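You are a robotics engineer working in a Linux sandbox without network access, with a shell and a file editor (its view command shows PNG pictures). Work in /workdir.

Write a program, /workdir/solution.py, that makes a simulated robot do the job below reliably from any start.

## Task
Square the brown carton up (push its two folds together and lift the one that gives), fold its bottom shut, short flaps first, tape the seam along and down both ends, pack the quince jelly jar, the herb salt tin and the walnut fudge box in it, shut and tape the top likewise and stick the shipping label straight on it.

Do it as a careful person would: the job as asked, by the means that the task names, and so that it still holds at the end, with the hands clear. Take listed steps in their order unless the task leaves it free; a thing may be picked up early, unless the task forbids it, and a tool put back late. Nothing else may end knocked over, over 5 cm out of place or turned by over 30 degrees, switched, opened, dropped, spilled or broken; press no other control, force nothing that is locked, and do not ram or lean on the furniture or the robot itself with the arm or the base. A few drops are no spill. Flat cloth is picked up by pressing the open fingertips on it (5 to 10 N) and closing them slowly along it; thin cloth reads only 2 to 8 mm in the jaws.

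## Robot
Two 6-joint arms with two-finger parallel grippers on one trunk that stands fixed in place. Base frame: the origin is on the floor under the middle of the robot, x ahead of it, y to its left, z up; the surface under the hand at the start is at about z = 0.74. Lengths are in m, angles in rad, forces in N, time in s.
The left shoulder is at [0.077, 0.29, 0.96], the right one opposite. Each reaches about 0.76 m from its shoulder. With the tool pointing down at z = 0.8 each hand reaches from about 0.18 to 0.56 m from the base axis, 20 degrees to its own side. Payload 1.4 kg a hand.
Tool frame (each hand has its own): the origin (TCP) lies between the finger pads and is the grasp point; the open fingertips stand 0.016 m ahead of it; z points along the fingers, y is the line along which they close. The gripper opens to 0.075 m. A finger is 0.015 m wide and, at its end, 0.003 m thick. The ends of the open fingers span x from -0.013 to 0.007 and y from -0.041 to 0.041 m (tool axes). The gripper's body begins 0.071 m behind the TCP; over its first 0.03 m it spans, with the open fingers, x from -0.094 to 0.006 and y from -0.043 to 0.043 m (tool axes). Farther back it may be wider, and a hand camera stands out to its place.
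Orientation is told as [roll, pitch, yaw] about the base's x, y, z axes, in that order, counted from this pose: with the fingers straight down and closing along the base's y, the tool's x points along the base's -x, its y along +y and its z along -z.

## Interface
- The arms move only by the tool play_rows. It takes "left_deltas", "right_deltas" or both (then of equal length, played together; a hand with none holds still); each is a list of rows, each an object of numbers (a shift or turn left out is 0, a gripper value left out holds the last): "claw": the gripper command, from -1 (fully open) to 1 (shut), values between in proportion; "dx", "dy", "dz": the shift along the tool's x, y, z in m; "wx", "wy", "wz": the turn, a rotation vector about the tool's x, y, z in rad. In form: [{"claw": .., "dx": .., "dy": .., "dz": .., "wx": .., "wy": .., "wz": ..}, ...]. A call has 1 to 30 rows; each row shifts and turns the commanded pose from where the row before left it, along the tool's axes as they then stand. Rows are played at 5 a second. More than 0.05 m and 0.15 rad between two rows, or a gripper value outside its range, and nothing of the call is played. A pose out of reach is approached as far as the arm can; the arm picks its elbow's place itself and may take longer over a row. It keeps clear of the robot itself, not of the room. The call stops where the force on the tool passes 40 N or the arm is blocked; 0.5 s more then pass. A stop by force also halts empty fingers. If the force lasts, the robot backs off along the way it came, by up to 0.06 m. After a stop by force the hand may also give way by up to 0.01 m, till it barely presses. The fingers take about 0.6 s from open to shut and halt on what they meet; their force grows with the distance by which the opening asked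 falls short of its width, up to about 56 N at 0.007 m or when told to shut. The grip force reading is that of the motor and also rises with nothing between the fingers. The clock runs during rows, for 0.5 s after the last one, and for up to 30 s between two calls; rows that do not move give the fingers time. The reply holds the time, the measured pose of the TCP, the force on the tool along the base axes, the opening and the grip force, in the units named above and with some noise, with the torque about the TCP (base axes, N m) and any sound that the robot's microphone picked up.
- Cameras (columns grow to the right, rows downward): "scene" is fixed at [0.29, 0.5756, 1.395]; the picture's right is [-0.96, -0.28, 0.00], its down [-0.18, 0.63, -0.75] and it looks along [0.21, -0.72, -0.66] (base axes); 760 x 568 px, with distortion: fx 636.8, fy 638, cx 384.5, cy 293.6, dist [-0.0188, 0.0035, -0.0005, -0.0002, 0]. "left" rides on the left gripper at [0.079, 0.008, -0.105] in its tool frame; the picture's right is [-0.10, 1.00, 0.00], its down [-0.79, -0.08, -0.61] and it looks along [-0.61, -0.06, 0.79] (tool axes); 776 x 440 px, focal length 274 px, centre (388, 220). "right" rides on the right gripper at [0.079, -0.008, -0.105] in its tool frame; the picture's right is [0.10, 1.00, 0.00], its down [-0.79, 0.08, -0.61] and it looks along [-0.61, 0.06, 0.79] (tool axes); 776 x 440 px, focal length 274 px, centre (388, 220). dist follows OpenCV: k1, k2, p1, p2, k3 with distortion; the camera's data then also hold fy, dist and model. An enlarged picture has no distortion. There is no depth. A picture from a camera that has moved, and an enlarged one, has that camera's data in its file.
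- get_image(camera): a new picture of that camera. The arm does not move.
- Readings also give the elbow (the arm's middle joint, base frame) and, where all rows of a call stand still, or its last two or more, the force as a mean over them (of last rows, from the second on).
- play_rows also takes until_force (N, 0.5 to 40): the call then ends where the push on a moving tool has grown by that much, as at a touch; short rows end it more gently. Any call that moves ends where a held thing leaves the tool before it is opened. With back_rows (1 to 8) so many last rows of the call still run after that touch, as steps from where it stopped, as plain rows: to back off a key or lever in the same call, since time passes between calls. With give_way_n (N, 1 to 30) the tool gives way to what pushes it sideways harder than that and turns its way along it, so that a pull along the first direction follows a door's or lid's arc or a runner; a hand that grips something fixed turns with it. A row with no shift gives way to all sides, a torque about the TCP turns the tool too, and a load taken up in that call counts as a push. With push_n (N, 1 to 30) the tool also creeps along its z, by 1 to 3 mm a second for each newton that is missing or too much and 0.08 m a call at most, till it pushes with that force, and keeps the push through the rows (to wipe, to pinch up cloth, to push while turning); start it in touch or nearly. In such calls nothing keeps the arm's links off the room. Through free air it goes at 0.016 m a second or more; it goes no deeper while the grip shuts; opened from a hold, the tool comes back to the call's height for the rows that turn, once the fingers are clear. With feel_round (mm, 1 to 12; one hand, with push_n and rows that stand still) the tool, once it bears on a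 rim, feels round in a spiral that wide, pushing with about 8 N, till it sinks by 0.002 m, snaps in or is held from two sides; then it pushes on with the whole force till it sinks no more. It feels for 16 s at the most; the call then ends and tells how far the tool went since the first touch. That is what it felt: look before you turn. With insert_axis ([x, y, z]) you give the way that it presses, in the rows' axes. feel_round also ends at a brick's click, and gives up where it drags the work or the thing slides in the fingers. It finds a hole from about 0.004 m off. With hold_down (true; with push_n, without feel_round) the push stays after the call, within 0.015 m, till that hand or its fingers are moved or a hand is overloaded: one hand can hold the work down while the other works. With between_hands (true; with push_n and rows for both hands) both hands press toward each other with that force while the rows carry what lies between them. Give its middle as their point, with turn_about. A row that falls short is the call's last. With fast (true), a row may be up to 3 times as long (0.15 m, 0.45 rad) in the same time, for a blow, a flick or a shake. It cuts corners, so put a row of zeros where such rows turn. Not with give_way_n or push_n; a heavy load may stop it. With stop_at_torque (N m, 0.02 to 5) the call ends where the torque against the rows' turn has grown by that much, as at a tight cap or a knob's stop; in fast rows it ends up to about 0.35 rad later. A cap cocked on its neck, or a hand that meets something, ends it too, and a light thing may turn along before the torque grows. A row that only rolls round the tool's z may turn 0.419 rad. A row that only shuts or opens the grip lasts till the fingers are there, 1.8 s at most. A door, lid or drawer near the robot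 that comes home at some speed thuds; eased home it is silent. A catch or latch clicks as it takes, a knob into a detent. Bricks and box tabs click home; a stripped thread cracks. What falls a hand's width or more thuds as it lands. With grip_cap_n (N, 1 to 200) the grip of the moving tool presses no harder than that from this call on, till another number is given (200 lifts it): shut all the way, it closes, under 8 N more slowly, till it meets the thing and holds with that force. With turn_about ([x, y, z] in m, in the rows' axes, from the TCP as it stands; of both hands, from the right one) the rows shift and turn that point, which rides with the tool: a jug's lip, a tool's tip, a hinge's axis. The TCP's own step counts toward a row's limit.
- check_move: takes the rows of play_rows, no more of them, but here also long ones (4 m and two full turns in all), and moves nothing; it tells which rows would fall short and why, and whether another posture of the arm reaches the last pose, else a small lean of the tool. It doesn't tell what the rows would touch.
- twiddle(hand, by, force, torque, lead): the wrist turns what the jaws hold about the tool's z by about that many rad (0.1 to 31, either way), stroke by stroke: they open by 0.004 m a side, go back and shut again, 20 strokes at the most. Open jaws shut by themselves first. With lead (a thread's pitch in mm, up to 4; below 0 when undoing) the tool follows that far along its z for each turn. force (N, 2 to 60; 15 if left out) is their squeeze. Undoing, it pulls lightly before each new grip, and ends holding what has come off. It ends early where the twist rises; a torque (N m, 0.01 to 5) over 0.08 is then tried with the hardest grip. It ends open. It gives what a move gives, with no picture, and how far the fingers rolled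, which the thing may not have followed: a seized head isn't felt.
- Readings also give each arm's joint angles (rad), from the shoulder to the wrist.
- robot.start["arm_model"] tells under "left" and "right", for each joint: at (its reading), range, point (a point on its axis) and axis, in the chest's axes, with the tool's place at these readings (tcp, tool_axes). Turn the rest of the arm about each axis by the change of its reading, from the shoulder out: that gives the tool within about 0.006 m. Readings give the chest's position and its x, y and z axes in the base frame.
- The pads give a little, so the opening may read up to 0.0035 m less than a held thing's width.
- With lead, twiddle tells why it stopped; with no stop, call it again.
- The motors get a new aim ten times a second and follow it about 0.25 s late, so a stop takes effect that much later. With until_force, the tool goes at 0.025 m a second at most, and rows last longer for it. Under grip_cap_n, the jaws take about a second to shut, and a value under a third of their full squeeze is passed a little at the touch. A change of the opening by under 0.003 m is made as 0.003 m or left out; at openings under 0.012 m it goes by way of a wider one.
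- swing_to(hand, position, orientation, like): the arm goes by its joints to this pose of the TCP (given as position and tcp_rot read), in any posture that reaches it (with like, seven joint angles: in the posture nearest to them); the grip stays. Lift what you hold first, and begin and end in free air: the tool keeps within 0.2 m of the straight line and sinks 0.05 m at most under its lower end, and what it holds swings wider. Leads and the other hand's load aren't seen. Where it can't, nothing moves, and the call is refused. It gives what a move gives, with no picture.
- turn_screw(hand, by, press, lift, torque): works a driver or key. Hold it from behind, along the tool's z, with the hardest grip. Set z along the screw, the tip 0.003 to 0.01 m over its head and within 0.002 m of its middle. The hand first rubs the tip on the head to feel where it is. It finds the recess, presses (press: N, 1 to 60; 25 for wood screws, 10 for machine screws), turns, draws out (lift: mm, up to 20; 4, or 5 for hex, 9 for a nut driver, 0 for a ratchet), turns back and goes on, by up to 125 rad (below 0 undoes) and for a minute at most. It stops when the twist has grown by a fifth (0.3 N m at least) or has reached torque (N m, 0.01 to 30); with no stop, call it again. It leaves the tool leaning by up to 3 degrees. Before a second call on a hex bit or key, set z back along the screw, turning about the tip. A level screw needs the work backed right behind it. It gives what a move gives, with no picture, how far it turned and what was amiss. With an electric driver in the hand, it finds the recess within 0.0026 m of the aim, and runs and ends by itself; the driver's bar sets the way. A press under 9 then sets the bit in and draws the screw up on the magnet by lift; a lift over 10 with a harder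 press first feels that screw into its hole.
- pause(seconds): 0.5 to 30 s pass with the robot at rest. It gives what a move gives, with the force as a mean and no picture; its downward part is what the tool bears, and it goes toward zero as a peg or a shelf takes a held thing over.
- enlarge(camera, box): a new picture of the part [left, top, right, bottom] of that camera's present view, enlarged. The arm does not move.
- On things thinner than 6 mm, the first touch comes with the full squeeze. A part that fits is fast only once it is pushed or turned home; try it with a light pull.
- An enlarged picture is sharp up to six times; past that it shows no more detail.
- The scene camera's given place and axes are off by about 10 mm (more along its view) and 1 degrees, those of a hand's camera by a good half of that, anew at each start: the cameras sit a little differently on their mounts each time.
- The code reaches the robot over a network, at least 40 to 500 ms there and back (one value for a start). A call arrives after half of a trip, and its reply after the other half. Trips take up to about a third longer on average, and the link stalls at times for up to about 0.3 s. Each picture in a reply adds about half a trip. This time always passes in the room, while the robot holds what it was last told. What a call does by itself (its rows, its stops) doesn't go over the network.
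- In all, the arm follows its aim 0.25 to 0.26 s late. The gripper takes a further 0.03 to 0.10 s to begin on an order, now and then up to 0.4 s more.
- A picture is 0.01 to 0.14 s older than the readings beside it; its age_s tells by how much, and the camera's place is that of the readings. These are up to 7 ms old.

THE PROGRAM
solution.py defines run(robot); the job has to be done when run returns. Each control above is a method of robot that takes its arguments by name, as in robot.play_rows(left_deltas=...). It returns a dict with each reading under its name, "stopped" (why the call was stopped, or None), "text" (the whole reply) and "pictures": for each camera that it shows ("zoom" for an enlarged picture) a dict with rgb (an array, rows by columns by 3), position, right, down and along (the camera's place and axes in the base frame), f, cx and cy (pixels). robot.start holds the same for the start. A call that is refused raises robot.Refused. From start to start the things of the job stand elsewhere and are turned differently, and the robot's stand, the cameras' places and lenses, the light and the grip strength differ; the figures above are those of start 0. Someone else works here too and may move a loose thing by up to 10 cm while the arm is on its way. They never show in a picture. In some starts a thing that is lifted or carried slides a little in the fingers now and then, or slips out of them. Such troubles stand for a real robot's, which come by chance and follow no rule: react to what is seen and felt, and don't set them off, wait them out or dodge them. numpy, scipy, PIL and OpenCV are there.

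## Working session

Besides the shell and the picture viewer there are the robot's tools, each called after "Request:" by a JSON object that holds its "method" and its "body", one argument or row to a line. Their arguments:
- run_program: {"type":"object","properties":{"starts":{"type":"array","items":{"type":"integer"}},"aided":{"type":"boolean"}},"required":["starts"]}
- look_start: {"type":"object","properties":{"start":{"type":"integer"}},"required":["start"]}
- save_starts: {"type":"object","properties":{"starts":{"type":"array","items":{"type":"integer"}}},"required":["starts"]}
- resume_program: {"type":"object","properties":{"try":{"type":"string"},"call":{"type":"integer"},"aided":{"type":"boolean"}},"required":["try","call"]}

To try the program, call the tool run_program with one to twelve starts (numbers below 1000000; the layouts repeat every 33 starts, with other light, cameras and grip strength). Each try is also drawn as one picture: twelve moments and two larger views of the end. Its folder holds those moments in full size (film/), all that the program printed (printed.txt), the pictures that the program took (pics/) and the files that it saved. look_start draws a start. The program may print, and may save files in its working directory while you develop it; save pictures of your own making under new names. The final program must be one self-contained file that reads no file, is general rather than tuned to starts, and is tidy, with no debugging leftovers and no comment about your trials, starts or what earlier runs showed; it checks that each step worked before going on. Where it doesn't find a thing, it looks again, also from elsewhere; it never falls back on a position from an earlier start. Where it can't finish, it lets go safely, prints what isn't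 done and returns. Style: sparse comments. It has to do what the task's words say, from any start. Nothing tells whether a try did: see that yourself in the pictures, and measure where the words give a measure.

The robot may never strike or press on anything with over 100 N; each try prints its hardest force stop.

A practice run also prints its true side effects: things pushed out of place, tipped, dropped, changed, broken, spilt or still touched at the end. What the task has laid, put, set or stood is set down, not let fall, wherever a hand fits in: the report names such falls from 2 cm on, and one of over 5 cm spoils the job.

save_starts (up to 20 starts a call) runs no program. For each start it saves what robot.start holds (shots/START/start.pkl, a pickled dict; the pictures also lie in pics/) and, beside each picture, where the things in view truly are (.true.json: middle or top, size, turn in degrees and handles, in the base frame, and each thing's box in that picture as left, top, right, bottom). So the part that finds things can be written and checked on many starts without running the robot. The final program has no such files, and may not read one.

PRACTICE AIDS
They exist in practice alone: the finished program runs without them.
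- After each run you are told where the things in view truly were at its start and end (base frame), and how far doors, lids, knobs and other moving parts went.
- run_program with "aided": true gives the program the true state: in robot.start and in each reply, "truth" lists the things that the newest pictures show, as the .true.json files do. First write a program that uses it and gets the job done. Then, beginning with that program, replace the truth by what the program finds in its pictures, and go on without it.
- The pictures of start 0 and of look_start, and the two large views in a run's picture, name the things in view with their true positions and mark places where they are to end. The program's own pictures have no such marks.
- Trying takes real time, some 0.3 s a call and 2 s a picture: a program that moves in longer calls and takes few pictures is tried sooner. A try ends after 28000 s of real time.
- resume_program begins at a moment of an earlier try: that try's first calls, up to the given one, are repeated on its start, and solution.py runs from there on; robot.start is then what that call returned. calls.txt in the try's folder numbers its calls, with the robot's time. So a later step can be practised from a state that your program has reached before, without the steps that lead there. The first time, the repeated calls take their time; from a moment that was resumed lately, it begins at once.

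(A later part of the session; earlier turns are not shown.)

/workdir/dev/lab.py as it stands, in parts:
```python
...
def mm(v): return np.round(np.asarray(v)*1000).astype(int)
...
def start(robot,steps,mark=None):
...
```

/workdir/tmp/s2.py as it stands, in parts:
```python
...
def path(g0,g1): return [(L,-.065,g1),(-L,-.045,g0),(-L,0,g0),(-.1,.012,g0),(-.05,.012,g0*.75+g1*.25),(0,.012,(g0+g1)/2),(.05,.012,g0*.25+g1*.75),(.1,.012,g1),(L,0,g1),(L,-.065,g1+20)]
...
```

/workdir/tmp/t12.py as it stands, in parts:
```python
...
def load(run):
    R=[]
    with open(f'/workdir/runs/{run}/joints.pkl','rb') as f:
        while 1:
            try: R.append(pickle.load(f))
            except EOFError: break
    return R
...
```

```bash
cd /workdir; awk 'NR%4==1' tmp/load.log | head -30; pkill -f "sleep 120"; cat > tmp/f.sh <<'E'
#!/bin/bash
# filtered printed.txt: f.sh RUN [cols]
grep -v "^   [0-9]" /workdir/runs/$1/printed.txt | grep -v "TEXT.*rip$" | grep -v "^     p=" | grep -v "^  low" | sed 's/ up=-1.00//; s/bb=90 fb=90 lb=90 rb=90/shut/; s/rot=\[[^]]*\] //' | cut -c1-${2:-200}
E
chmod +x tmp/f.sh; tmp/f.sh 082_start1 | head -24; for s in 4 6 8 9 11; do echo "== $s"; tmp/f.sh 082_start$s 260| grep -E "HITCH|BAD|SHORT|stopped|FAILED|thud|snap" | grep -v "(HITCH"; done
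```

```text
15:30:07 369 load average: 0.98, 0.55, 0.23 0
15:38:08 1610 load average: 1.11, 1.50, 0.90 6
15:46:08 1394 load average: 0.47, 0.70, 0.73 6
15:54:08 1407 load average: 0.39, 0.44, 0.58 6
16:02:08 397 load average: 1.02, 0.57, 0.55 6
  cal 0.80 0.35 [-3.4  1.4 -0.8  3.  -0.2  0.5] [ 3.4  0.7  0.  -5.5  0.1 -5.7] trunk [  0   0   0  -9 -15   1] flat [454 -51] -106.0
  found box [ 2 -1] jar [ 1 -2] tin [0 0] gun [-2  0] label [-1 -3] table [ 234 -744] 1.0 1.25 2
MARK s0 call 45
[47 119s] pick_up gun at [ 420 -381] moved [-1 -1] err [-2.8 -1.3] 0.9 tilt 0 1
[56 133s] put_down gun at [ 354 -661] moved [-6 -1] err [-10.   -5.8] 1.1 tilt 0 1
MARK s1 call 56
[58 137s] pick_up jar at [413 148] moved [0 1] err [ 0.6 -0.6] 0.0 tilt 0 1
  TEXT 61 stopped in row 4 (left hand): the held thing left the tool; the commanded pose is now the measured one
[61 143s] HITCH the arm was stopped (stopped in row 4 (left hand): the held thing left the tool; the commanded pose is now the measured one)
[62 143s] (HITCH the arm was stopped (stopped in row 4 (left hand): the held thing left the tool; the commanded pose is now the measured one)) [ 434 -120  746] yaw=-106 up=-0.00 wall=2.0  l:[-178  -91
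[73 160s] persist [ 434 -120  746] yaw=-106 up=0.00 wall=2.0  | err=[-1.7 -3.9 -0.3] wall+0.0  slr:0.47/1.2 
[77 165s] open_up? [ 434 -120  746] yaw=-106 up=-0.00 wall=2.0  | err=[-0.2 -1.4 -0.2] wall+0.0  slr:0.89/1.0 
[82 171s] (pin -0.1240 -0.0012) [ 434 -120  746] yaw=-106 up=-0.00 wall=2.0  l:[  30 -123    5] e=[7 1 2] r:[269 -94  31] e=[  8 -22  -9]
[89 179s] (touch) [ 434 -120  746] yaw=-106 up=0.00 wall=2.0  l:[  30 -123    5] e=[7 1 1] r:[250 -78   5] e=[ 1 -5  0]
[91 182s] (20) [ 440 -112  767] yaw=-106 up=0.00 wall=18.9  l:[  31 -123    5] e=[4 3 1] r:[244 -80  46] e=[ 1 -1 -2]
[93 185s] (opened) [464 -28 816] yaw=-105 up=0.01 wall=98.9  l:[  32 -123    6] e=[0 5 1] r:[ 92 -87 126] e=[  0 -10  -4]
[95 188s] (eased) [448 -92 791] yaw=-105 up=0.00 wall=41.3  l:[  32 -123    5] e=[0 5 1] r:[228 -91 141] e=[ 2 -8 -6]
[98 191s] (unpinned) [448 -93 792] yaw=-105 up=-0.00 wall=41.0  l:[  33 -160   40] e=[2 0 1] r:[228 -93 141] e=[ 3 -9 -5]
[102 196s] open_up [448 -93 792] yaw=-105 up=0.00 wall=41.0  | err=[ 2.   4.8 -3.2] wall-2.8 rb-6 fb-14 slr:0.54/1.9 BAD
MARK half call 102
[106 204s] stand_up? [448 -93 792] yaw=-105 up=0.00 wall=41.0  | err=[ 2.6  3.3 -1.7] wall-1.8 fb-12 slr:0.56/1.6 
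[111 217s] (stood) [ 431 -162  878] yaw=156 up=-0.98 wall=46.4  l:[ 377 -334  103] e=[1 1 4] r:[17 58 38] e=[6 1 3]
[125 248s] stand_up [ 398 -158  866] yaw=4 wall=47.0  | err=[ 0.2 -3.6  0.2] wall+0.9 lb+9 slr:0.33/3.8 slrr:0.38/3.4 slrrl:0.39/2.8 slrrlr:0.42/2.1 BAD
MARK stood call 125
== 4
  TEXT 276 heard: snap
[319 510s] turn_over [ 413 -181  795] yaw=112 wall=92.2  | err=[ 2.7 -5.9 71.5] wall-3.9 bb+89 lb+91 rb+89 fb+90 bt-94 lt-91 ft-90 slr:0.48/2.7 BAD
  SHORT 454 move bend left hand out of reach, approached as far as the arm can
  SHORT 458 move bend left hand out of reach, approached as far as the arm can
[458 733s] HITCH a hand fell short
  SHORT 466 move let_be right hand out of reach, approached as far as the arm can
  SHORT 534 roll_on lay_strip right hand out of reach, approached as far as the arm can
  SHORT 537 roll_on lay_strip right hand out of reach, approached as far as the arm can
[537 850s] HITCH a hand fell short
  TEXT 544 heard: snap
  TEXT 613 heard: snap
== 6
  TEXT 263 heard: snap
  SHORT 491 move bend left hand out of reach, approached as far as the arm can
  SHORT 495 move bend left hand out of reach, approached as far as the arm can
[495 835s] HITCH a hand fell short
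  SHORT 499 move let_be left hand out of reach, approached as far as the arm can
  SHORT 503 move let_be right hand out of reach, approached as far as the arm can
  TEXT 579 heard: snap
== 8
  TEXT 252 heard: snap
  SHORT 403 sweep travel left hand out of reach, approached as far as the arm can
  SHORT 404 sweep travel right hand out of reach, approached as far as the arm can
[404 706s] HITCH a hand fell short
[445 772s] stow [ 475 -194  795] yaw=134 wall=91.6  | err=[ 1.3  6.4 -0.2] wall-0.3 fb+10 lb+11 sl:0.49/4.1 sl:0.49/4.1 sll:0.51/3.9 sll:0.51/3.9 BAD
  SHORT 485 move bend left hand out of reach, approached as far as the arm can
  SHORT 489 move bend left hand out of reach, approached as far as the arm can
[489 843s] HITCH a hand fell short
  SHORT 497 move let_be right hand out of reach, approached as far as the arm can
  TEXT 576 heard: snap
  TEXT 577 heard: rip, snap
== 9
[173 322s] stand_up [ 436 -166  866] yaw=155 wall=50.6  | err=[  9.1 -18.6   0.1] wall-6.8 bb-8 slr:0.32/4.3 slrr:0.38/2.9 slrrl:0.40/2.6 slrrlr:0.40/2.4 BAD
  TEXT 300 heard: snap
  TEXT 568 heard: snap
== 11
  TEXT 116 stopped in row 4 (right hand): the held thing left the tool; the commanded pose is now the measured one
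  TEXT 251 heard: snap
  SHORT 427 move bend left hand out of reach, approached as far as the arm can
  SHORT 431 move bend left hand out of reach, approached as far as the arm can
[431 757s] HITCH a hand fell short
  SHORT 439 move let_be right hand out of reach, approached as far as the arm can
  SHORT 505 roll_on lay_strip right hand out of reach, approached as far as the arm can
  SHORT 506 roll_on lay_strip right hand out of reach, approached as far as the arm can
  SHORT 507 roll_on lay_strip right hand out of reach, approached as far as the arm can
  SHORT 508 roll_on lay_strip right hand out of reach, approached as far as the arm can
  SHORT 509 roll_on lay_strip right hand out of reach, approached as far as the arm can
[509 878s] HITCH a hand fell short
  TEXT 517 heard: snap
  SHORT 573 roll_on lay_strip right hand out of reach, approached as far as the arm can
  SHORT 574 roll_on lay_strip right hand out of reach, approached as far as the arm can
  SHORT 575 roll_on lay_strip right hand out of reach, approached as far as the arm can
  SHORT 576 roll_on lay_strip right hand out of reach, approached as far as the arm can
[576 991s] HITCH a hand fell short
  TEXT 584 heard: snap
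  SHORT 641 roll_on lay_strip right hand out of reach, approached as far as the arm can
  SHORT 642 roll_on lay_strip right hand out of reach, approached as far as the arm can
  SHORT 643 roll_on lay_strip right hand out of reach, approached as far as the arm can
  SHORT 644 roll_on lay_strip right hand out of reach, approached as far as the arm can
[644 1103s] HITCH a hand fell short
  TEXT 652 heard: snap
FAILED 8 a hand fell short
```

```bash
cd /workdir; for s in 4 6 8 11; do echo "== $s"; grep -E "TEXT.*reach" runs/082_start$s/printed.txt | sed 's/out of reach, approached as far as the arm can//' | cut -c1-170 | head -9; done; for s in 4 6 8 9 11; do tmp/f.sh 082_start$s 230 | grep -E "cal |\(held|\(turn 36|\(turn 65"; done; grep -h "^  low" runs/082_start{4,11}/printed.txt | sort | uniq | cut -c1-90
```

```text
== 4
  TEXT 454 left hand : row 14 (row 14: the arm would meet the robot's body; short by 0.007 m and 0.07 rad)
  TEXT 458 left hand : row 1 (row 1: the arm would meet the robot's body; short by 0.002 m and 0.07 rad)
  TEXT 466 right hand : row 3 (row 3: joint 4 at its end (1 is at the shoulder); short by 0.006 m and 0.0 rad)
  TEXT 534 right hand : row 1 (row 1: the arm would meet the other arm; short by 0.004 m and 0.017 rad)
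  TEXT 537 right hand : row 1 (row 1: the arm would meet the other arm; short by 0.007 m and 0.017 rad)
== 6
  TEXT 491 left hand : row 14 (row 14: the arm would meet the robot's body; short by 0.004 m and 0.052 rad)
  TEXT 495 left hand : row 1 (row 1: the arm would meet the robot's body; short by 0.002 m and 0.052 rad)
  TEXT 499 left hand : row 2 (row 2: the arm would meet the robot's body; short by 0.019 m and 0.0 rad)
  TEXT 503 right hand : row 6 (row 6: joint 4 at its end (1 is at the shoulder); short by 0.004 m and 0.0 rad)
== 8
  TEXT 403 left hand : row 11 (row 11: the arm would meet the other arm; short by 0.006 m and 0.035 rad)
  TEXT 404 right hand : row 2 (row 2: the arm would meet the other arm; short by 0.024 m and 0.052 rad)
  TEXT 485 left hand : row 14 (row 14: the arm would meet the robot's body; short by 0.004 m and 0.052 rad)
  TEXT 489 left hand : row 1 (row 1: the arm would meet the robot's body; short by 0.004 m and 0.07 rad)
  TEXT 497 right hand : row 3 (row 3: joint 4 at its end (1 is at the shoulder); short by 0.012 m and 0.0 rad)
== 11
  TEXT 427 left hand : row 15 (row 15: the arm would meet the robot's body; short by 0.004 m and 0.035 rad)
  TEXT 431 left hand : row 1 (row 1: the arm would meet the robot's body; short by 0.003 m and 0.052 rad)
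  TEXT 439 right hand : row 4 (row 4: joint 4 at its end (1 is at the shoulder); short by 0.012 m and 0.0 rad)
  TEXT 505 right hand : row 2 (row 2: the arm would meet the other arm; short by 0.004 m and 0.017 rad)
  TEXT 506 right hand : row 1 (row 1: the arm would meet the other arm; short by 0.021 m and 0.105 rad)
  TEXT 507 right hand : row 1 (row 1: the arm would meet the other arm; short by 0.026 m and 0.105 rad)
  TEXT 508 right hand : row 1 (row 1: the arm would meet the other arm; short by 0.036 m and 0.122 rad)
  TEXT 509 right hand : row 1 (row 1: the arm would meet the other arm; short by 0.034 m and 0.14 rad)
  TEXT 573 right hand : row 1 (row 1: the arm would meet the other arm; short by 0.004 m and 0.017 rad)
  cal 0.63 0.27 [-2.4  1.8 -0.8  0.6 -0.5  1.5] [ 2.4  0.2  0.9 -5.8  0.7 -2.5] trunk [  0   0   3  -6 -14   1] flat [ 507 -212] -76.0
[191 322s] (held) [ 447 -194  866] yaw=133 wall=87.3 fb=-5 lb=105 rb=104 l:[ 74 -81  55] e=[-1  0  2] r:[  1  39 -17] e=[ 2  9 -6]
[309 496s] (turn 36) [ 433 -185  867] yaw=125 up=-0.99 wall=92.2  l:[111 -12 -29] e=[ 5  0 -5] r:[-112  -10  -21] e=[-1 -2  0]
[311 499s] (turn 65) [ 418 -178  856] yaw=112 up=-0.99 wall=92.2  l:[109 -10 -29] e=[ 3  1 -2] r:[-113  -10  -20] e=[-2  1 -2]
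[453 724s] (held) [ 465 -190  795] yaw=135 wall=92.2 lb=104 rb=104 l:[ 80 -76  57] e=[-1 -1  4] r:[  2  33 -17] e=[ 4  9 -5]
  cal 0.57 0.30 [-1.7  1.5 -0.2  3.9 -1.4 -0.9] [ 1.5  0.3  0.5 -0.8  0.4 -3.5] trunk [  0   0   0  -4 -23   1] flat [497 -30] -116.0
[179 329s] (held) [ 442 -186  866] yaw=133 wall=87.4 bb=-4 fb=-5 lb=106 rb=104 l:[ 75 -76  51] e=[ 1  2 -3] r:[  1  42 -16] e=[ 2  9 -5]
[298 521s] (turn 36) [ 454 -170  864] yaw=121 up=-0.28 wall=87.9 shut l:[116  11 101] e=[  4 -10  -6] r:[-107   -3  124] e=[-5  2 -1]
[300 524s] (turn 65) [ 438 -172  850] yaw=106 up=-0.16 wall=87.8 shut l:[114  10 104] e=[  3 -12  -4] r:[-107    0  129] e=[-4  5 -1]
[320 553s] (turn 36) [ 437 -175  838] yaw=107 up=0.51 wall=87.8 bb=90 lb=90 rb=90 l:[115  27  78] e=[ 5 -5 -4] r:[-108   32   95] e=[-2 -1  0]
[322 555s] (turn 65) [ 442 -173  832] yaw=110 up=0.64 wall=87.8 bb=90 fb=90 lb=90 l:[115  27  76] e=[ 4 -4 -4] r:[-109   25   86] e=[-3  0  2]
[342 584s] (turn 36) [ 402 -184  828] yaw=105 up=-0.99 wall=92.2  l:[111   3 -32] e=[ 3 -1 -6] r:[-111  -11  -13] e=[-3  0 -2]
[344 586s] (turn 65) [ 427 -176  821] yaw=108 up=-0.97 wall=92.2  l:[110   5 -32] e=[ 2 -2 -1] r:[-112  -13  -13] e=[-4  1 -3]
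[490 825s] (held) [ 467 -190  795] yaw=134 wall=92.2 lb=103 rb=108 l:[ 80 -75  53] e=[-1  2 -1] r:[  3  33 -18] e=[ 4  9 -6]
  cal 0.66 0.30 [-3.2  1.7 -0.3  1.4  2.  -0.7] [ 3.3  0.4  0.6 -7.3 -0.3  1.5] trunk [  0   0   3   1 -22   1] flat [487  34] -104.0
[168 314s] (held) [ 446 -188  867] yaw=134 wall=87.3 fb=-6 lb=105 rb=104 l:[ 75 -79  51] e=[-1  0 -2] r:[  8  39 -17] e=[ 5  7 -6]
[287 493s] (turn 36) [ 448 -169  922] yaw=124 up=-0.83 wall=88.4 shut l:[113   0 -80] e=[ 5 -5 -2] r:[-109    1  -84] e=[0 0 4]
[289 495s] (turn 65) [ 412 -182  868] yaw=111 up=0.67 wall=88.4 shut l:[113  20  70] e=[ 5 -3  4] r:[-109   23   72] e=[ 0 -1  1]
[484 834s] (held) [ 475 -193  795] yaw=133 wall=91.6 lb=102 rb=108 l:[ 79 -75  56] e=[-2  1  3] r:[  8  41 -20] e=[ 8  8 -9]
  cal 0.55 0.28 [-0.2  1.2 -1.  -3.   1.6 -3.8] [-0.3  0.6  0.2 -4.9 -2.5 -3.1] trunk [  0   0   4  -8 -15   1] flat [485 -99] -73.0
[218 392s] (held) [ 444 -193  867] yaw=133 wall=87.3 fb=-6 lb=104 rb=104 l:[ 77 -82  53] e=[0 2 0] r:[  1  34 -16] e=[ 4  7 -5]
[333 567s] (turn 36) [ 451 -169  871] yaw=124 up=0.45 wall=87.9 shut l:[114  27  77] e=[ 8 -2 -9] r:[-112   33  102] e=[-1 -1  2]
[335 570s] (turn 65) [ 423 -175  849] yaw=109 up=-0.93 wall=92.1  l:[110  -4 -24] e=[ 6  5 -4] r:[-115  -22  -14] e=[-3  0  0]
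[483 840s] (held) [ 462 -188  795] yaw=135 wall=92.1 lb=102 rb=107 l:[ 70 -77  53] e=[-1  1 -1] r:[  3  30 -18] e=[ 5  7 -7]
  cal 0.78 0.29 [-2.2  1.4 -0.7  2.   1.4 -2.1] [ 1.8  0.6 -0.  -5.  -2.8 -2.6] trunk [  0   0   0  -5 -17   0] flat [ 422 -136] -61.0
[171 326s] (held) [ 446 -185  866] yaw=134 wall=87.4 bb=-4 fb=-4 lb=102 rb=100 l:[ 75 -79  53] e=[ 0  0 -1] r:[ -1  38 -15] e=[ 2  6 -4]
[282 502s] (turn 36) [ 429 -181  873] yaw=117 up=-0.94 wall=92.6  l:[110   6 -34] e=[ 7 -7 -4] r:[-112  -13  -20] e=[0 0 2]
[284 505s] (turn 65) [ 422 -176  857] yaw=106 wall=92.6  l:[109   6 -30] e=[ 5 -5 -7] r:[-113  -10  -18] e=[0 0 3]
[426 747s] (held) [ 466 -188  795] yaw=135 wall=92.6 fb=-3 lb=104 rb=104 l:[ 72 -77  52] e=[ 1  0 -2] r:[  0  31 -18] e=[ 2  7 -7]
  low l bend a long flap: m=0.27 z=[ 0.69 -0.7  -0.17]
  low l bend a long flap: m=0.28 z=[ 0.66 -0.74 -0.17]
  low l bend a long flap: m=0.37 z=[ 0.69 -0.7  -0.17]
  low l bend a long flap: m=0.41 z=[ 0.65 -0.7  -0.31]
  low l bend a long flap: m=0.41 z=[ 0.67 -0.68 -0.31]
  low l fold a short flap: m=0.25 z=[-0.05 -0.55 -0.83]
  low l fold a short flap: m=0.31 z=[ 0.07 -0.47 -0.88]
  low l take the box: m=0.39 z=[ 0.07  0.05 -1.  ]
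  low r fold a short flap: m=0.25 z=[ 0.3   0.62 -0.73]
  low r fold a short flap: m=0.30 z=[ 0.36  0.55 -0.75]
```

```bash
cd /workdir; python - <<'E' 2>&1 | cut -c1-200
import sys,os; os.environ['DRY']='1'; sys.path.insert(0,'/workdir/dev')
from lab import *
for n in (0,1,4,5,6,8,9,11):
    s=pickle.load(open(f'shots/{n}/start.pkl','rb'))
    if n==0: print([k for k in s])
    out=[]
    for h in HANDS:
        a=Arm(h,s); q=ik(h,a.read)[0]; j=np.array(s[h+'_joint angles']); out.append(mm(q-np.delete(j,2)))
    print(n,s['chest position'],s['chest axes'][0],*out)
E
```

```text
['stopped', 'text', 'time', 'left_position', 'left_tcp_rot', 'left_force', 'left_moment', 'left_width', 'left_grip_force', 'left_joint angles', 'left_elbow', 'right_position', 'right_tcp_rot', 'right_
0 [0.0001, -0.0, 0.9601] [1.0, -0.0004, 0.0] [-1  2 -1 -1  0  1] [-2  0  0  0 -2  0]
1 [0.0001, 0.0001, 0.96] [1.0, -0.0004, 0.0] [ 1  2 -2  1  1 -1] [-1  1  0  1  0 -1]
4 [-0.0, -0.0002, 0.9601] [1.0, -0.0004, 0.0] [-2  0  1 -1  0  1] [0 2 1 0 0 2]
5 [0.0001, -0.0, 0.9599] [1.0, -0.0004, 0.0] [1 0 0 0 1 1] [-1 -1  3 -2  1 -1]
6 [0.0001, 0.0, 0.96] [1.0, -0.0004, 0.0] [ 1  1 -1 -1 -1 -1] [ 0  0  1 -1  0  0]
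8 [-0.0001, 0.0001, 0.9598] [1.0, -0.0004, 0.0] [ 0  2 -1  1 -2 -1] [-1  0  1 -1 -1 -1]
9 [0.0001, -0.0, 0.96] [1.0, 0.0, 0.0] [ 1  0  0  0 -1  1] [-1  0 -1  0 -1 -1]
11 [0.0001, -0.0001, 0.9599] [1.0, -0.0004, 0.0] [ 1  2 -1 -1 -1  1] [ 0  0  1 -1  1  1]
```

```bash
cd /workdir; wc -l src/*.py dev/lab.py; cat src/a_geom.py src/b_arm.py
```

```text
   159 src/a_geom.py
   257 src/b_arm.py
   287 src/c_rig.py
   100 src/d_things.py
   175 src/e_camera.py
   150 src/f_survey.py
   143 src/g_seeing.py
   365 src/h_carton.py
   141 src/i_shut.py
   137 src/j_pack.py
   167 src/k_tape.py
   105 src/l_label.py
   244 src/m_job.py
   186 dev/lab.py
  2616 total
"""Squares up a carton, tapes its bottom, packs it, tapes its top and labels it."""
import re
from contextlib import suppress

import cv2
import numpy as np
from scipy.ndimage import map_coordinates
from scipy.spatial.transform import Rotation

HANDS = ('left', 'right')
SIDE = {'left': -1.0, 'right': 1.0}
TABLE = 0.74
EX, EY, EZ = np.eye(3)
rad = np.radians


class Failed(Exception):
    """A step could not be done."""


def need(ok, what):
    if not ok:
        raise Failed(what)


# ---------------------------------------------------------------- geometry

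def spin(axis, angle):
    c, s = np.cos(angle), np.sin(angle)
    R = np.zeros(np.shape(angle) + (3, 3))
    i, j = (axis + 1) % 3, (axis + 2) % 3
    R[..., axis, axis] = 1
    R[..., i, i] = R[..., j, j] = c
    R[..., i, j], R[..., j, i] = -s, s
    return R


def rx(angle):
    return spin(0, angle)


def ry(angle):
    return spin(1, angle)


def rz(angle):
    return spin(2, angle)


def rotv(v):
    return Rotation.from_rotvec(v).as_matrix()


def logr(R):
    return Rotation.from_matrix(R).as_rotvec()


def unit(v):
    v = np.asarray(v, float)
    return v / np.maximum(np.linalg.norm(v, axis=-1, keepdims=True), 1e-12)


def wrap(angle, period=2 * np.pi):
    return (angle + period / 2) % period - period / 2


def pose(R, p=(0, 0, 0)):
    T = np.zeros(np.broadcast_shapes(np.shape(R)[:-2], np.shape(p)[:-1]) + (4, 4))
    T[..., :3, :3], T[..., :3, 3], T[..., 3, 3] = R, p, 1
    return T


def shift(p):
    return pose(np.eye(3), p)


def planar(x, y, yaw, z=TABLE):
    return pose(rz(yaw), [x, y, z])


def inv(T):
    R = np.swapaxes(T[..., :3, :3], -1, -2)
    return pose(R, -(R @ T[..., :3, 3:])[..., 0])


def apply(T, P):
    P = np.asarray(P, float)
    if P.ndim == 1:
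        return T[..., :3, :3] @ P + T[..., :3, 3]
    return P @ np.swapaxes(T[..., :3, :3], -1, -2) + T[..., None, :3, 3]


def axes(z, x):
    """Rotation with the given z axis and its x axis as near to x as can be."""
    z = unit(z)
    x = unit(x - z * np.dot(x, z))
    return np.c_[x, np.cross(z, x), z]


def between(A, B, t):
    return pose(A[:3, :3] @ rotv(logr(A[:3, :3].T @ B[:3, :3]) * t), A[:3, 3] + (B[:3, 3] - A[:3, 3]) * t)


def gap(A, B):
    return np.linalg.norm(A[:3, 3] - B[:3, 3]), np.linalg.norm(logr(A[:3, :3].T @ B[:3, :3]))


def nudge(T, v):
    return T @ pose(rotv(v[3:]), v[:3])


def heading(v):
    return np.arctan2(v[1], v[0])


def grid(*values):
    """All combinations of the values, as one array for each."""
    return [v.ravel() for v in np.meshgrid(*values, indexing='ij')]


def raised(T, by):
    return shift(EZ * by) @ T


def box(T, lo, hi):
    lo, hi = np.array(lo, float), np.array(hi, float)
    return inv(T @ shift((lo + hi) / 2)), np.abs(hi - lo) / 2, 0.0


def cylinder(T, radius, z0, z1):
    return inv(T @ shift(EZ * (z0 + z1) / 2)), EZ * abs(z1 - z0) / 2, radius


def rod(a, b, radius):
    d = np.subtract(b, a)
    return cylinder(pose(axes(d, [.3, .5, .7]), a), radius, -radius / 2, np.linalg.norm(d) + radius / 2)


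def grown(solids, by):
    return {name: (frame, half + by, radius) for name, (frame, half, radius) in solids.items()}


def distance(solid, P):
    frame, half, radius = solid
    d = np.maximum(np.abs(P @ frame[:3, :3].T + frame[:3, 3]) - half, 0)
    flat = np.maximum(np.sqrt(d[..., 0] ** 2 + d[..., 1] ** 2) - radius, 0)
    return np.sqrt(flat ** 2 + d[..., 2] ** 2)


def shell(lo, hi, step):
    grid = [np.linspace(a, b, max(2, round((b - a) / step) + 1)) for a, b in zip(lo, hi)]
    P = np.stack(np.meshgrid(*grid, indexing='ij'), -1).reshape(-1, 3)
    return P[(np.isclose(P, lo) | np.isclose(P, hi)).any(1)]


def rings(centre, radius, heights, count=12):
    a = np.linspace(0, 2 * np.pi, count, endpoint=False)
    return np.vstack([np.c_[centre[0] + radius * np.cos(a), centre[1] + radius * np.sin(a), np.full(count, z)]
                      for z in heights])
# ---------------------------------------------------------------- the arms

LOW = np.array([-2.583, -1.536, 0.035, -1.536, 0.035, -2.059])
HIGH = np.array([3.019, 2.059, 3.054, 1.536, 3.107, 2.059])
STIFFNESS = np.array([80, 80, 80, 10, 10, 10.0])
UPPER, FORE, BEND, WRIST = 0.264, 0.2523, 0.2402, 0.0737
FLANGE = np.array([0.0442, 0.0, 0.1665])
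DOWN = np.diag([-1.0, 1.0, -1.0])
TIP = np.array([0.003, 0.0, 0.016])
OPEN = 0.075


def base_of(hand):
    return np.array([0.06, -0.3 * SIDE[hand], 0.96])


def chain(hand, q):
    """Tool pose, points along the arm from the shoulder to the wrist's motor, and the elbow's two sides."""
    s = SIDE[hand]
    q = np.moveaxis(q, -1, 0)
    H = rz(s * q[0])
    shoulder = base_of(hand) + H[..., 0] * 0.02
    elbow = shoulder + (H @ ry(q[1]))[..., 2] * UPPER
    wrist = elbow + (H @ ry(q[1] + q[2] - BEND))[..., 2] * FORE
    F = H @ ry(q[1] + q[2] + q[3])
    end = wrist + F[..., 2] * WRIST
    R = F @ rx(s * (q[4] - np.pi / 2)) @ rz(s * q[5])
    forearm = elbow - (H @ ry(q[1] + q[2]))[..., 0] * FORE * np.sin(BEND)
    joints = (shoulder, elbow, forearm, wrist, end, end - F[..., 0] * 0.058)
    return pose(R, end + R @ FLANGE), joints, (elbow - H[..., 1] * 0.028, elbow + H[..., 1] * 0.028)


def fk(hand, q):
    return chain(hand, q)[0]


def ik(hand, T):
    """Joint angles, and how far they stay from their limits."""
    s, R = SIDE[hand], T[..., :3, :3]
    d = T[..., :3, 3] - R @ FLANGE - base_of(hand)
    swing = np.arctan2(d[..., 1], d[..., 0])
    Q = rz(-swing) @ R
    yaw = np.arcsin(np.clip(-Q[..., 1, 2], -1, 1))
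    pitch = wrap(np.arctan2(Q[..., 0, 2], Q[..., 2, 2]) - 2.3) + 2.3
    M = rx(-yaw) @ ry(-pitch) @ Q
    r = np.hypot(d[..., 0], d[..., 1]) - 0.02 - WRIST * np.sin(pitch)
    z = d[..., 2] - WRIST * np.cos(pitch)
    span = np.hypot(r, z)
    bend = np.arccos(np.clip((span ** 2 - UPPER ** 2 - FORE ** 2) / (2 * UPPER * FORE), -1, 1))
    lean = np.arctan2(r, z) - np.arctan2(FORE * np.sin(bend), UPPER + FORE * np.cos(bend))
    q = np.stack([s * swing, lean, bend + BEND, pitch - lean - bend - BEND, s * yaw + np.pi / 2,
                  s * np.arctan2(M[..., 1, 0], M[..., 0, 0])], -1)
    return q, np.minimum(np.minimum(q - LOW, HIGH - q).min(-1), (UPPER + FORE - span) * 10)


def within_reach(hand, T, margin=0.12):
    """The pose, with the tool tipped away from the shoulder as far as the wrist needs it."""
    across = unit(np.cross(T[:3, 3] - base_of(hand), EZ))
    tipped = pose(rotv(rad(np.arange(0, 60, 2.0))[:, None] * across) @ T[:3, :3], T[:3, 3])
    return tipped[np.argmax(np.minimum(ik(hand, tipped)[1], margin))]


def levers(hand, q, point):
    """How a point of the tool moves with each joint."""
    P = apply(fk(hand, q[..., None, :] + np.r_[np.zeros((1, 6)), np.eye(6)] * 1e-6), point)
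    return (P[..., 1:, :] - P[..., :1, :]) / 1e-6


def leaning(hand, q, push, point=TIP):
    """The angles that have to be asked of the soft joints for a push at q."""
    return q + levers(hand, q, point) @ push / STIFFNESS


# Sections of a finger: z, least x and thickness.
SECTIONS = np.array([[.016, -.002, .003], [0, -.018, .005], [-.02, -.038, .012], [-.037, -.057, .02],
                     [-.052, -.093, .025], [-.066, -.093, .025]])


def finger_points():
    points = []
    for z in (.016, .008, 0, -.008, -.016, -.025, -.034, -.043, -.052, -.064):
        x, thick = (np.interp(-z, -SECTIONS[:, 0], SECTIONS[:, k]) for k in (1, 2))
        points += [[u, y, z] for u in np.linspace(x, .007, 2 + int((.007 - x) / .016)) for y in (0, thick)]
    return np.array(points)


FINGER = finger_points()
PALM = np.vstack([shell([-.095, -.042, -.086], [.007, .042, -.062], .018),
                  rings([-.044, 0], .029, np.arange(-.1, -.2, -.02), 10),
                  shell([.077, -.019, -.132], [.099, .019, -.11], .02),
                  [[x, 0, -.122] for x in np.arange(-.01, .08, .015)]])
FIXTURES = {'table': box(np.eye(4), [.2, -1, .6], [1.2, 1, TABLE]),
            'slab': box(np.eye(4), [-.3, -.39, .8], [.163, .39, .896]),
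            **{hand + ' base': cylinder(shift(base_of(hand)), .065, -.07, .05) for hand in HANDS}}

TRUNK = {name: solid for name, solid in FIXTURES.items() if name != 'table'}
REST = {'left': fk('left', np.array([.3, -.75, 1.8, 1.3, 1.57, -.3])),
        'right': fk('right', np.array([.15, -.6, 1.85, 1.3, 1.57, .3]))}


def hand_points(width):
    finger = FINGER + EY * width / 2
    return np.vstack([finger, finger * [1, -1, 1], PALM])


def arm_solids(hand, T, width, cuts=(.016, 0, -.02, -.052)):
    _, joints, elbow = chain(hand, ik(hand, T)[0])
    solids = [*(rod(a, b, .042) for a, b in [*zip(joints, joints[1:]), elbow]),
              box(T, [-.095, -.042, -.086], [.007, .042, cuts[-1]]), box(T, [-.015, -.019, -.132], [.099, .019, -.11]),
              cylinder(T @ shift([-.044, 0, 0]), .03, -.2, -.08)]
    for z0, z1 in zip(cuts, cuts[1:]):
        x, thick = (np.interp(-max(z1, z0 - 0.017), -SECTIONS[:, 0], SECTIONS[:, k]) for k in (1, 2))
        solids += [box(T, [x, s * width / 2, z0], [.007, s * (width / 2 + thick), z1]) for s in (-1, 1)]
    return {f'{hand} arm {k}': solid for k, solid in enumerate(solids)}


def clearance(hand, q, points, solids, grace=0.0, most=0.03):
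    """Least distance of the arm and of the tool's points from the solids, for each row of q."""
    T, joints, elbow = chain(hand, q)
    spans = (np.linspace(.55, 1, 4), [1], np.linspace(.16, 1, 6), [.5, 1], [1])
    links = np.stack([*elbow, *(a + (b - a) * t for a, b, span in zip(joints, joints[1:], spans) for t in span)], 1)
    P = apply(T, points)
    middle = points.mean(0)
    radius = np.linalg.norm(points - middle, axis=1).max()
    middle = apply(T, middle)
    least = np.full(len(q), most)
    for name, solid in solids.items():
        if name != hand + ' base':
            least = np.minimum(least, distance(solid, links).min(1) - .042)
        near = np.flatnonzero(distance(solid, middle) < radius + least)
        if len(near):
            least[near] = np.minimum(least[near], (distance(solid, P[near]) + grace).min(1))
    return least


def orientations(count=6000):
    """Rotations spread evenly (a super-Fibonacci spiral)."""
    k = np.arange(count) + 0.5
    r, s = np.sqrt(k / count), np.sqrt(1 - k / count)
    a, b = 2 * np.pi * k / np.sqrt(2), 2 * np.pi * k / 1.533751168755204
    return Rotation.from_quat(np.c_[r * np.sin(a), r * np.cos(a), s * np.sin(b), s * np.cos(b)]).as_matrix()


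ORIENTATIONS = orientations()
WOBBLES = rotv(np.random.default_rng(0).normal(size=(60, 3)))


def best_of(hand, options, stages, points, grace=0.0, cost=0.0, room=0.02):
    """Rates ways to hold the tool. stages: (frame, solids[, push]); the tool stands at frame @ option in each."""
    q, margin = ik(hand, np.array([stage[0] for stage in stages])[:, None] @ options)
    for k, stage in enumerate(stages):
        if len(stage) > 2:
            q[k] = leaning(hand, q[k], stage[2])
            margin[k] = np.minimum(margin[k], ik(hand, fk(hand, q[k]))[1] + 0.15)
    reach = np.minimum(margin.min(0) / 0.3, 1)
    reach[np.abs(np.diff(q, axis=0)).max((0, 2), initial=0) > 2.5] = -1
    cost = np.broadcast_to(cost, reach.shape)
    order = np.argsort(cost - reach)
    best = (-np.inf, 0, -9.0)
    for part in np.array_split(order, 1 + len(order) // 24):
        merit = reach[part].copy()
        for k, (_, solids, *_) in enumerate(stages):
            alive = np.flatnonzero((merit - cost[part] > best[0]) & (merit > 0))
            if len(alive):
                free = clearance(hand, q[k, part[alive]], points, solids, grace, room)
                merit[alive] = np.minimum(merit[alive], free / room)
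        k = np.argmax(merit - cost[part])
        if merit[k] - cost[part[k]] > best[0]:
            best = (merit[k] - cost[part[k]], part[k], merit[k])
    return best[1], best[2]


def select(hand, what, options, stages, points, cost=0.0, room=0.012):
    k, merit = best_of(hand, options, stages, points, 0.0, cost, room)
    need(merit > 0.1, f'the {hand} hand finds no way to {what}')
    return k


def choose(hand, stages, cost, point=TIP, width=0.0, options=ORIENTATIONS):
    """Best way to touch the origins of the stages' frames with a point of the tool, and its merit (1 at best)."""
    points = hand_points(width)
    grace = np.maximum(0, 0.02 - 0.4 * np.linalg.norm(points - point, axis=1))
    for spread in (0.1, 0.04, None):
        costs = cost(options)
        options, costs = options[costs < 1], costs[costs < 1]
        holds = pose(options, -options @ point)
        k, merit = best_of(hand, holds, stages, points, grace, costs)
        if spread:
            options = options[k] @ rotv(np.r_[np.zeros((1, 3)), logr(WOBBLES) * spread])
    return holds[k], merit


def variants(R, *turns, weight=0.3):
    """R turned about each of the given axes by up to so many degrees either way, and a cost for each."""
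    options = np.reshape(R, (-1, 3, 3))
    cost = np.zeros(len(options))
    for axis, most in turns:
        angles = rad(np.linspace(-most, most, 1 + 2 * min(7, round(most / 6))))
        options = (rotv(angles[:, None] * unit(axis))[:, None] @ options).reshape(-1, 3, 3)
        cost = np.hypot(weight * angles[:, None] * (45 / most) ** 0.5, cost).ravel()
    return options, cost


def route(hand, start, goal, points, solids, room=0.022):
    """Joint angles that lead from start to goal clear of the solids, or None."""
    ends = np.array([start, goal])
    tight = np.minimum(room, clearance(hand, ends, points, solids) - 0.002)

    def free(a, b):
        q = a + (b - a) * np.linspace(0, 1, 2 + int(np.abs((b - a) * [2, 2, 2, 1, 1, .5]).max() / .05))[1:, None]
        away = np.abs(q[:, None] - ends).max(-1)
        wanted = np.minimum(room, (tight + 0.04 * np.maximum(away - 0.1, 0)).min(1))
        return (clearance(hand, q, points, solids) >= wanted).all() and fk(hand, q)[:, 0, 3].min() > 0.17

    if free(start, goal):
        return [start, goal]
    random = np.random.default_rng(1)
    trees = [[start], [goal]]
    parents = [[None], [None]]

    def grow(side, target, steps):
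        k = int(np.argmin(np.linalg.norm(np.array(trees[side]) - target, axis=1)))
        for _ in range(steps):
            d = target - trees[side][k]
            step = trees[side][k] + d * min(1, 0.3 / max(np.linalg.norm(d), 1e-9))
            if not free(trees[side][k], step):
                break
            trees[side].append(step)
            parents[side].append(k)
            k = len(trees[side]) - 1
            if np.allclose(step, target):
                return k, True
        return k, False

    for turn in range(1500):
        side = turn % 2
        middle = start + (goal - start) * random.random() + [0, -.2, -.1, 0, 0, 0]
        target = np.clip(middle + random.normal(size=6) * min(.7, .25 + turn / 300), LOW + .12, HIGH - .12)
        target[2] = max(target[2], BEND + 0.35)
        k = grow(side, target, 2)[0]
        j, met = grow(1 - side, trees[side][k], 20)
        if met:
            halves = []
            for tree, parent, i in zip(trees, parents, (j, k) if side else (k, j)):
                halves.append([])
                while i is not None:
                    halves[-1].append(tree[i])
                    i = parent[i]
            path = halves[0][::-1] + halves[1][1:]
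            for _ in range(2):
                short, i = [start], 0
                while i < len(path) - 1:
                    i = next((j for j in range(len(path) - 1, i + 1, -1) if free(path[i], path[j])), i + 1)
                    short.append(path[i])
                path = [a + (b - a) * t for a, b in zip(short, short[1:]) for t in (0, .3, .7)] + [goal]
            return short
    return None
```

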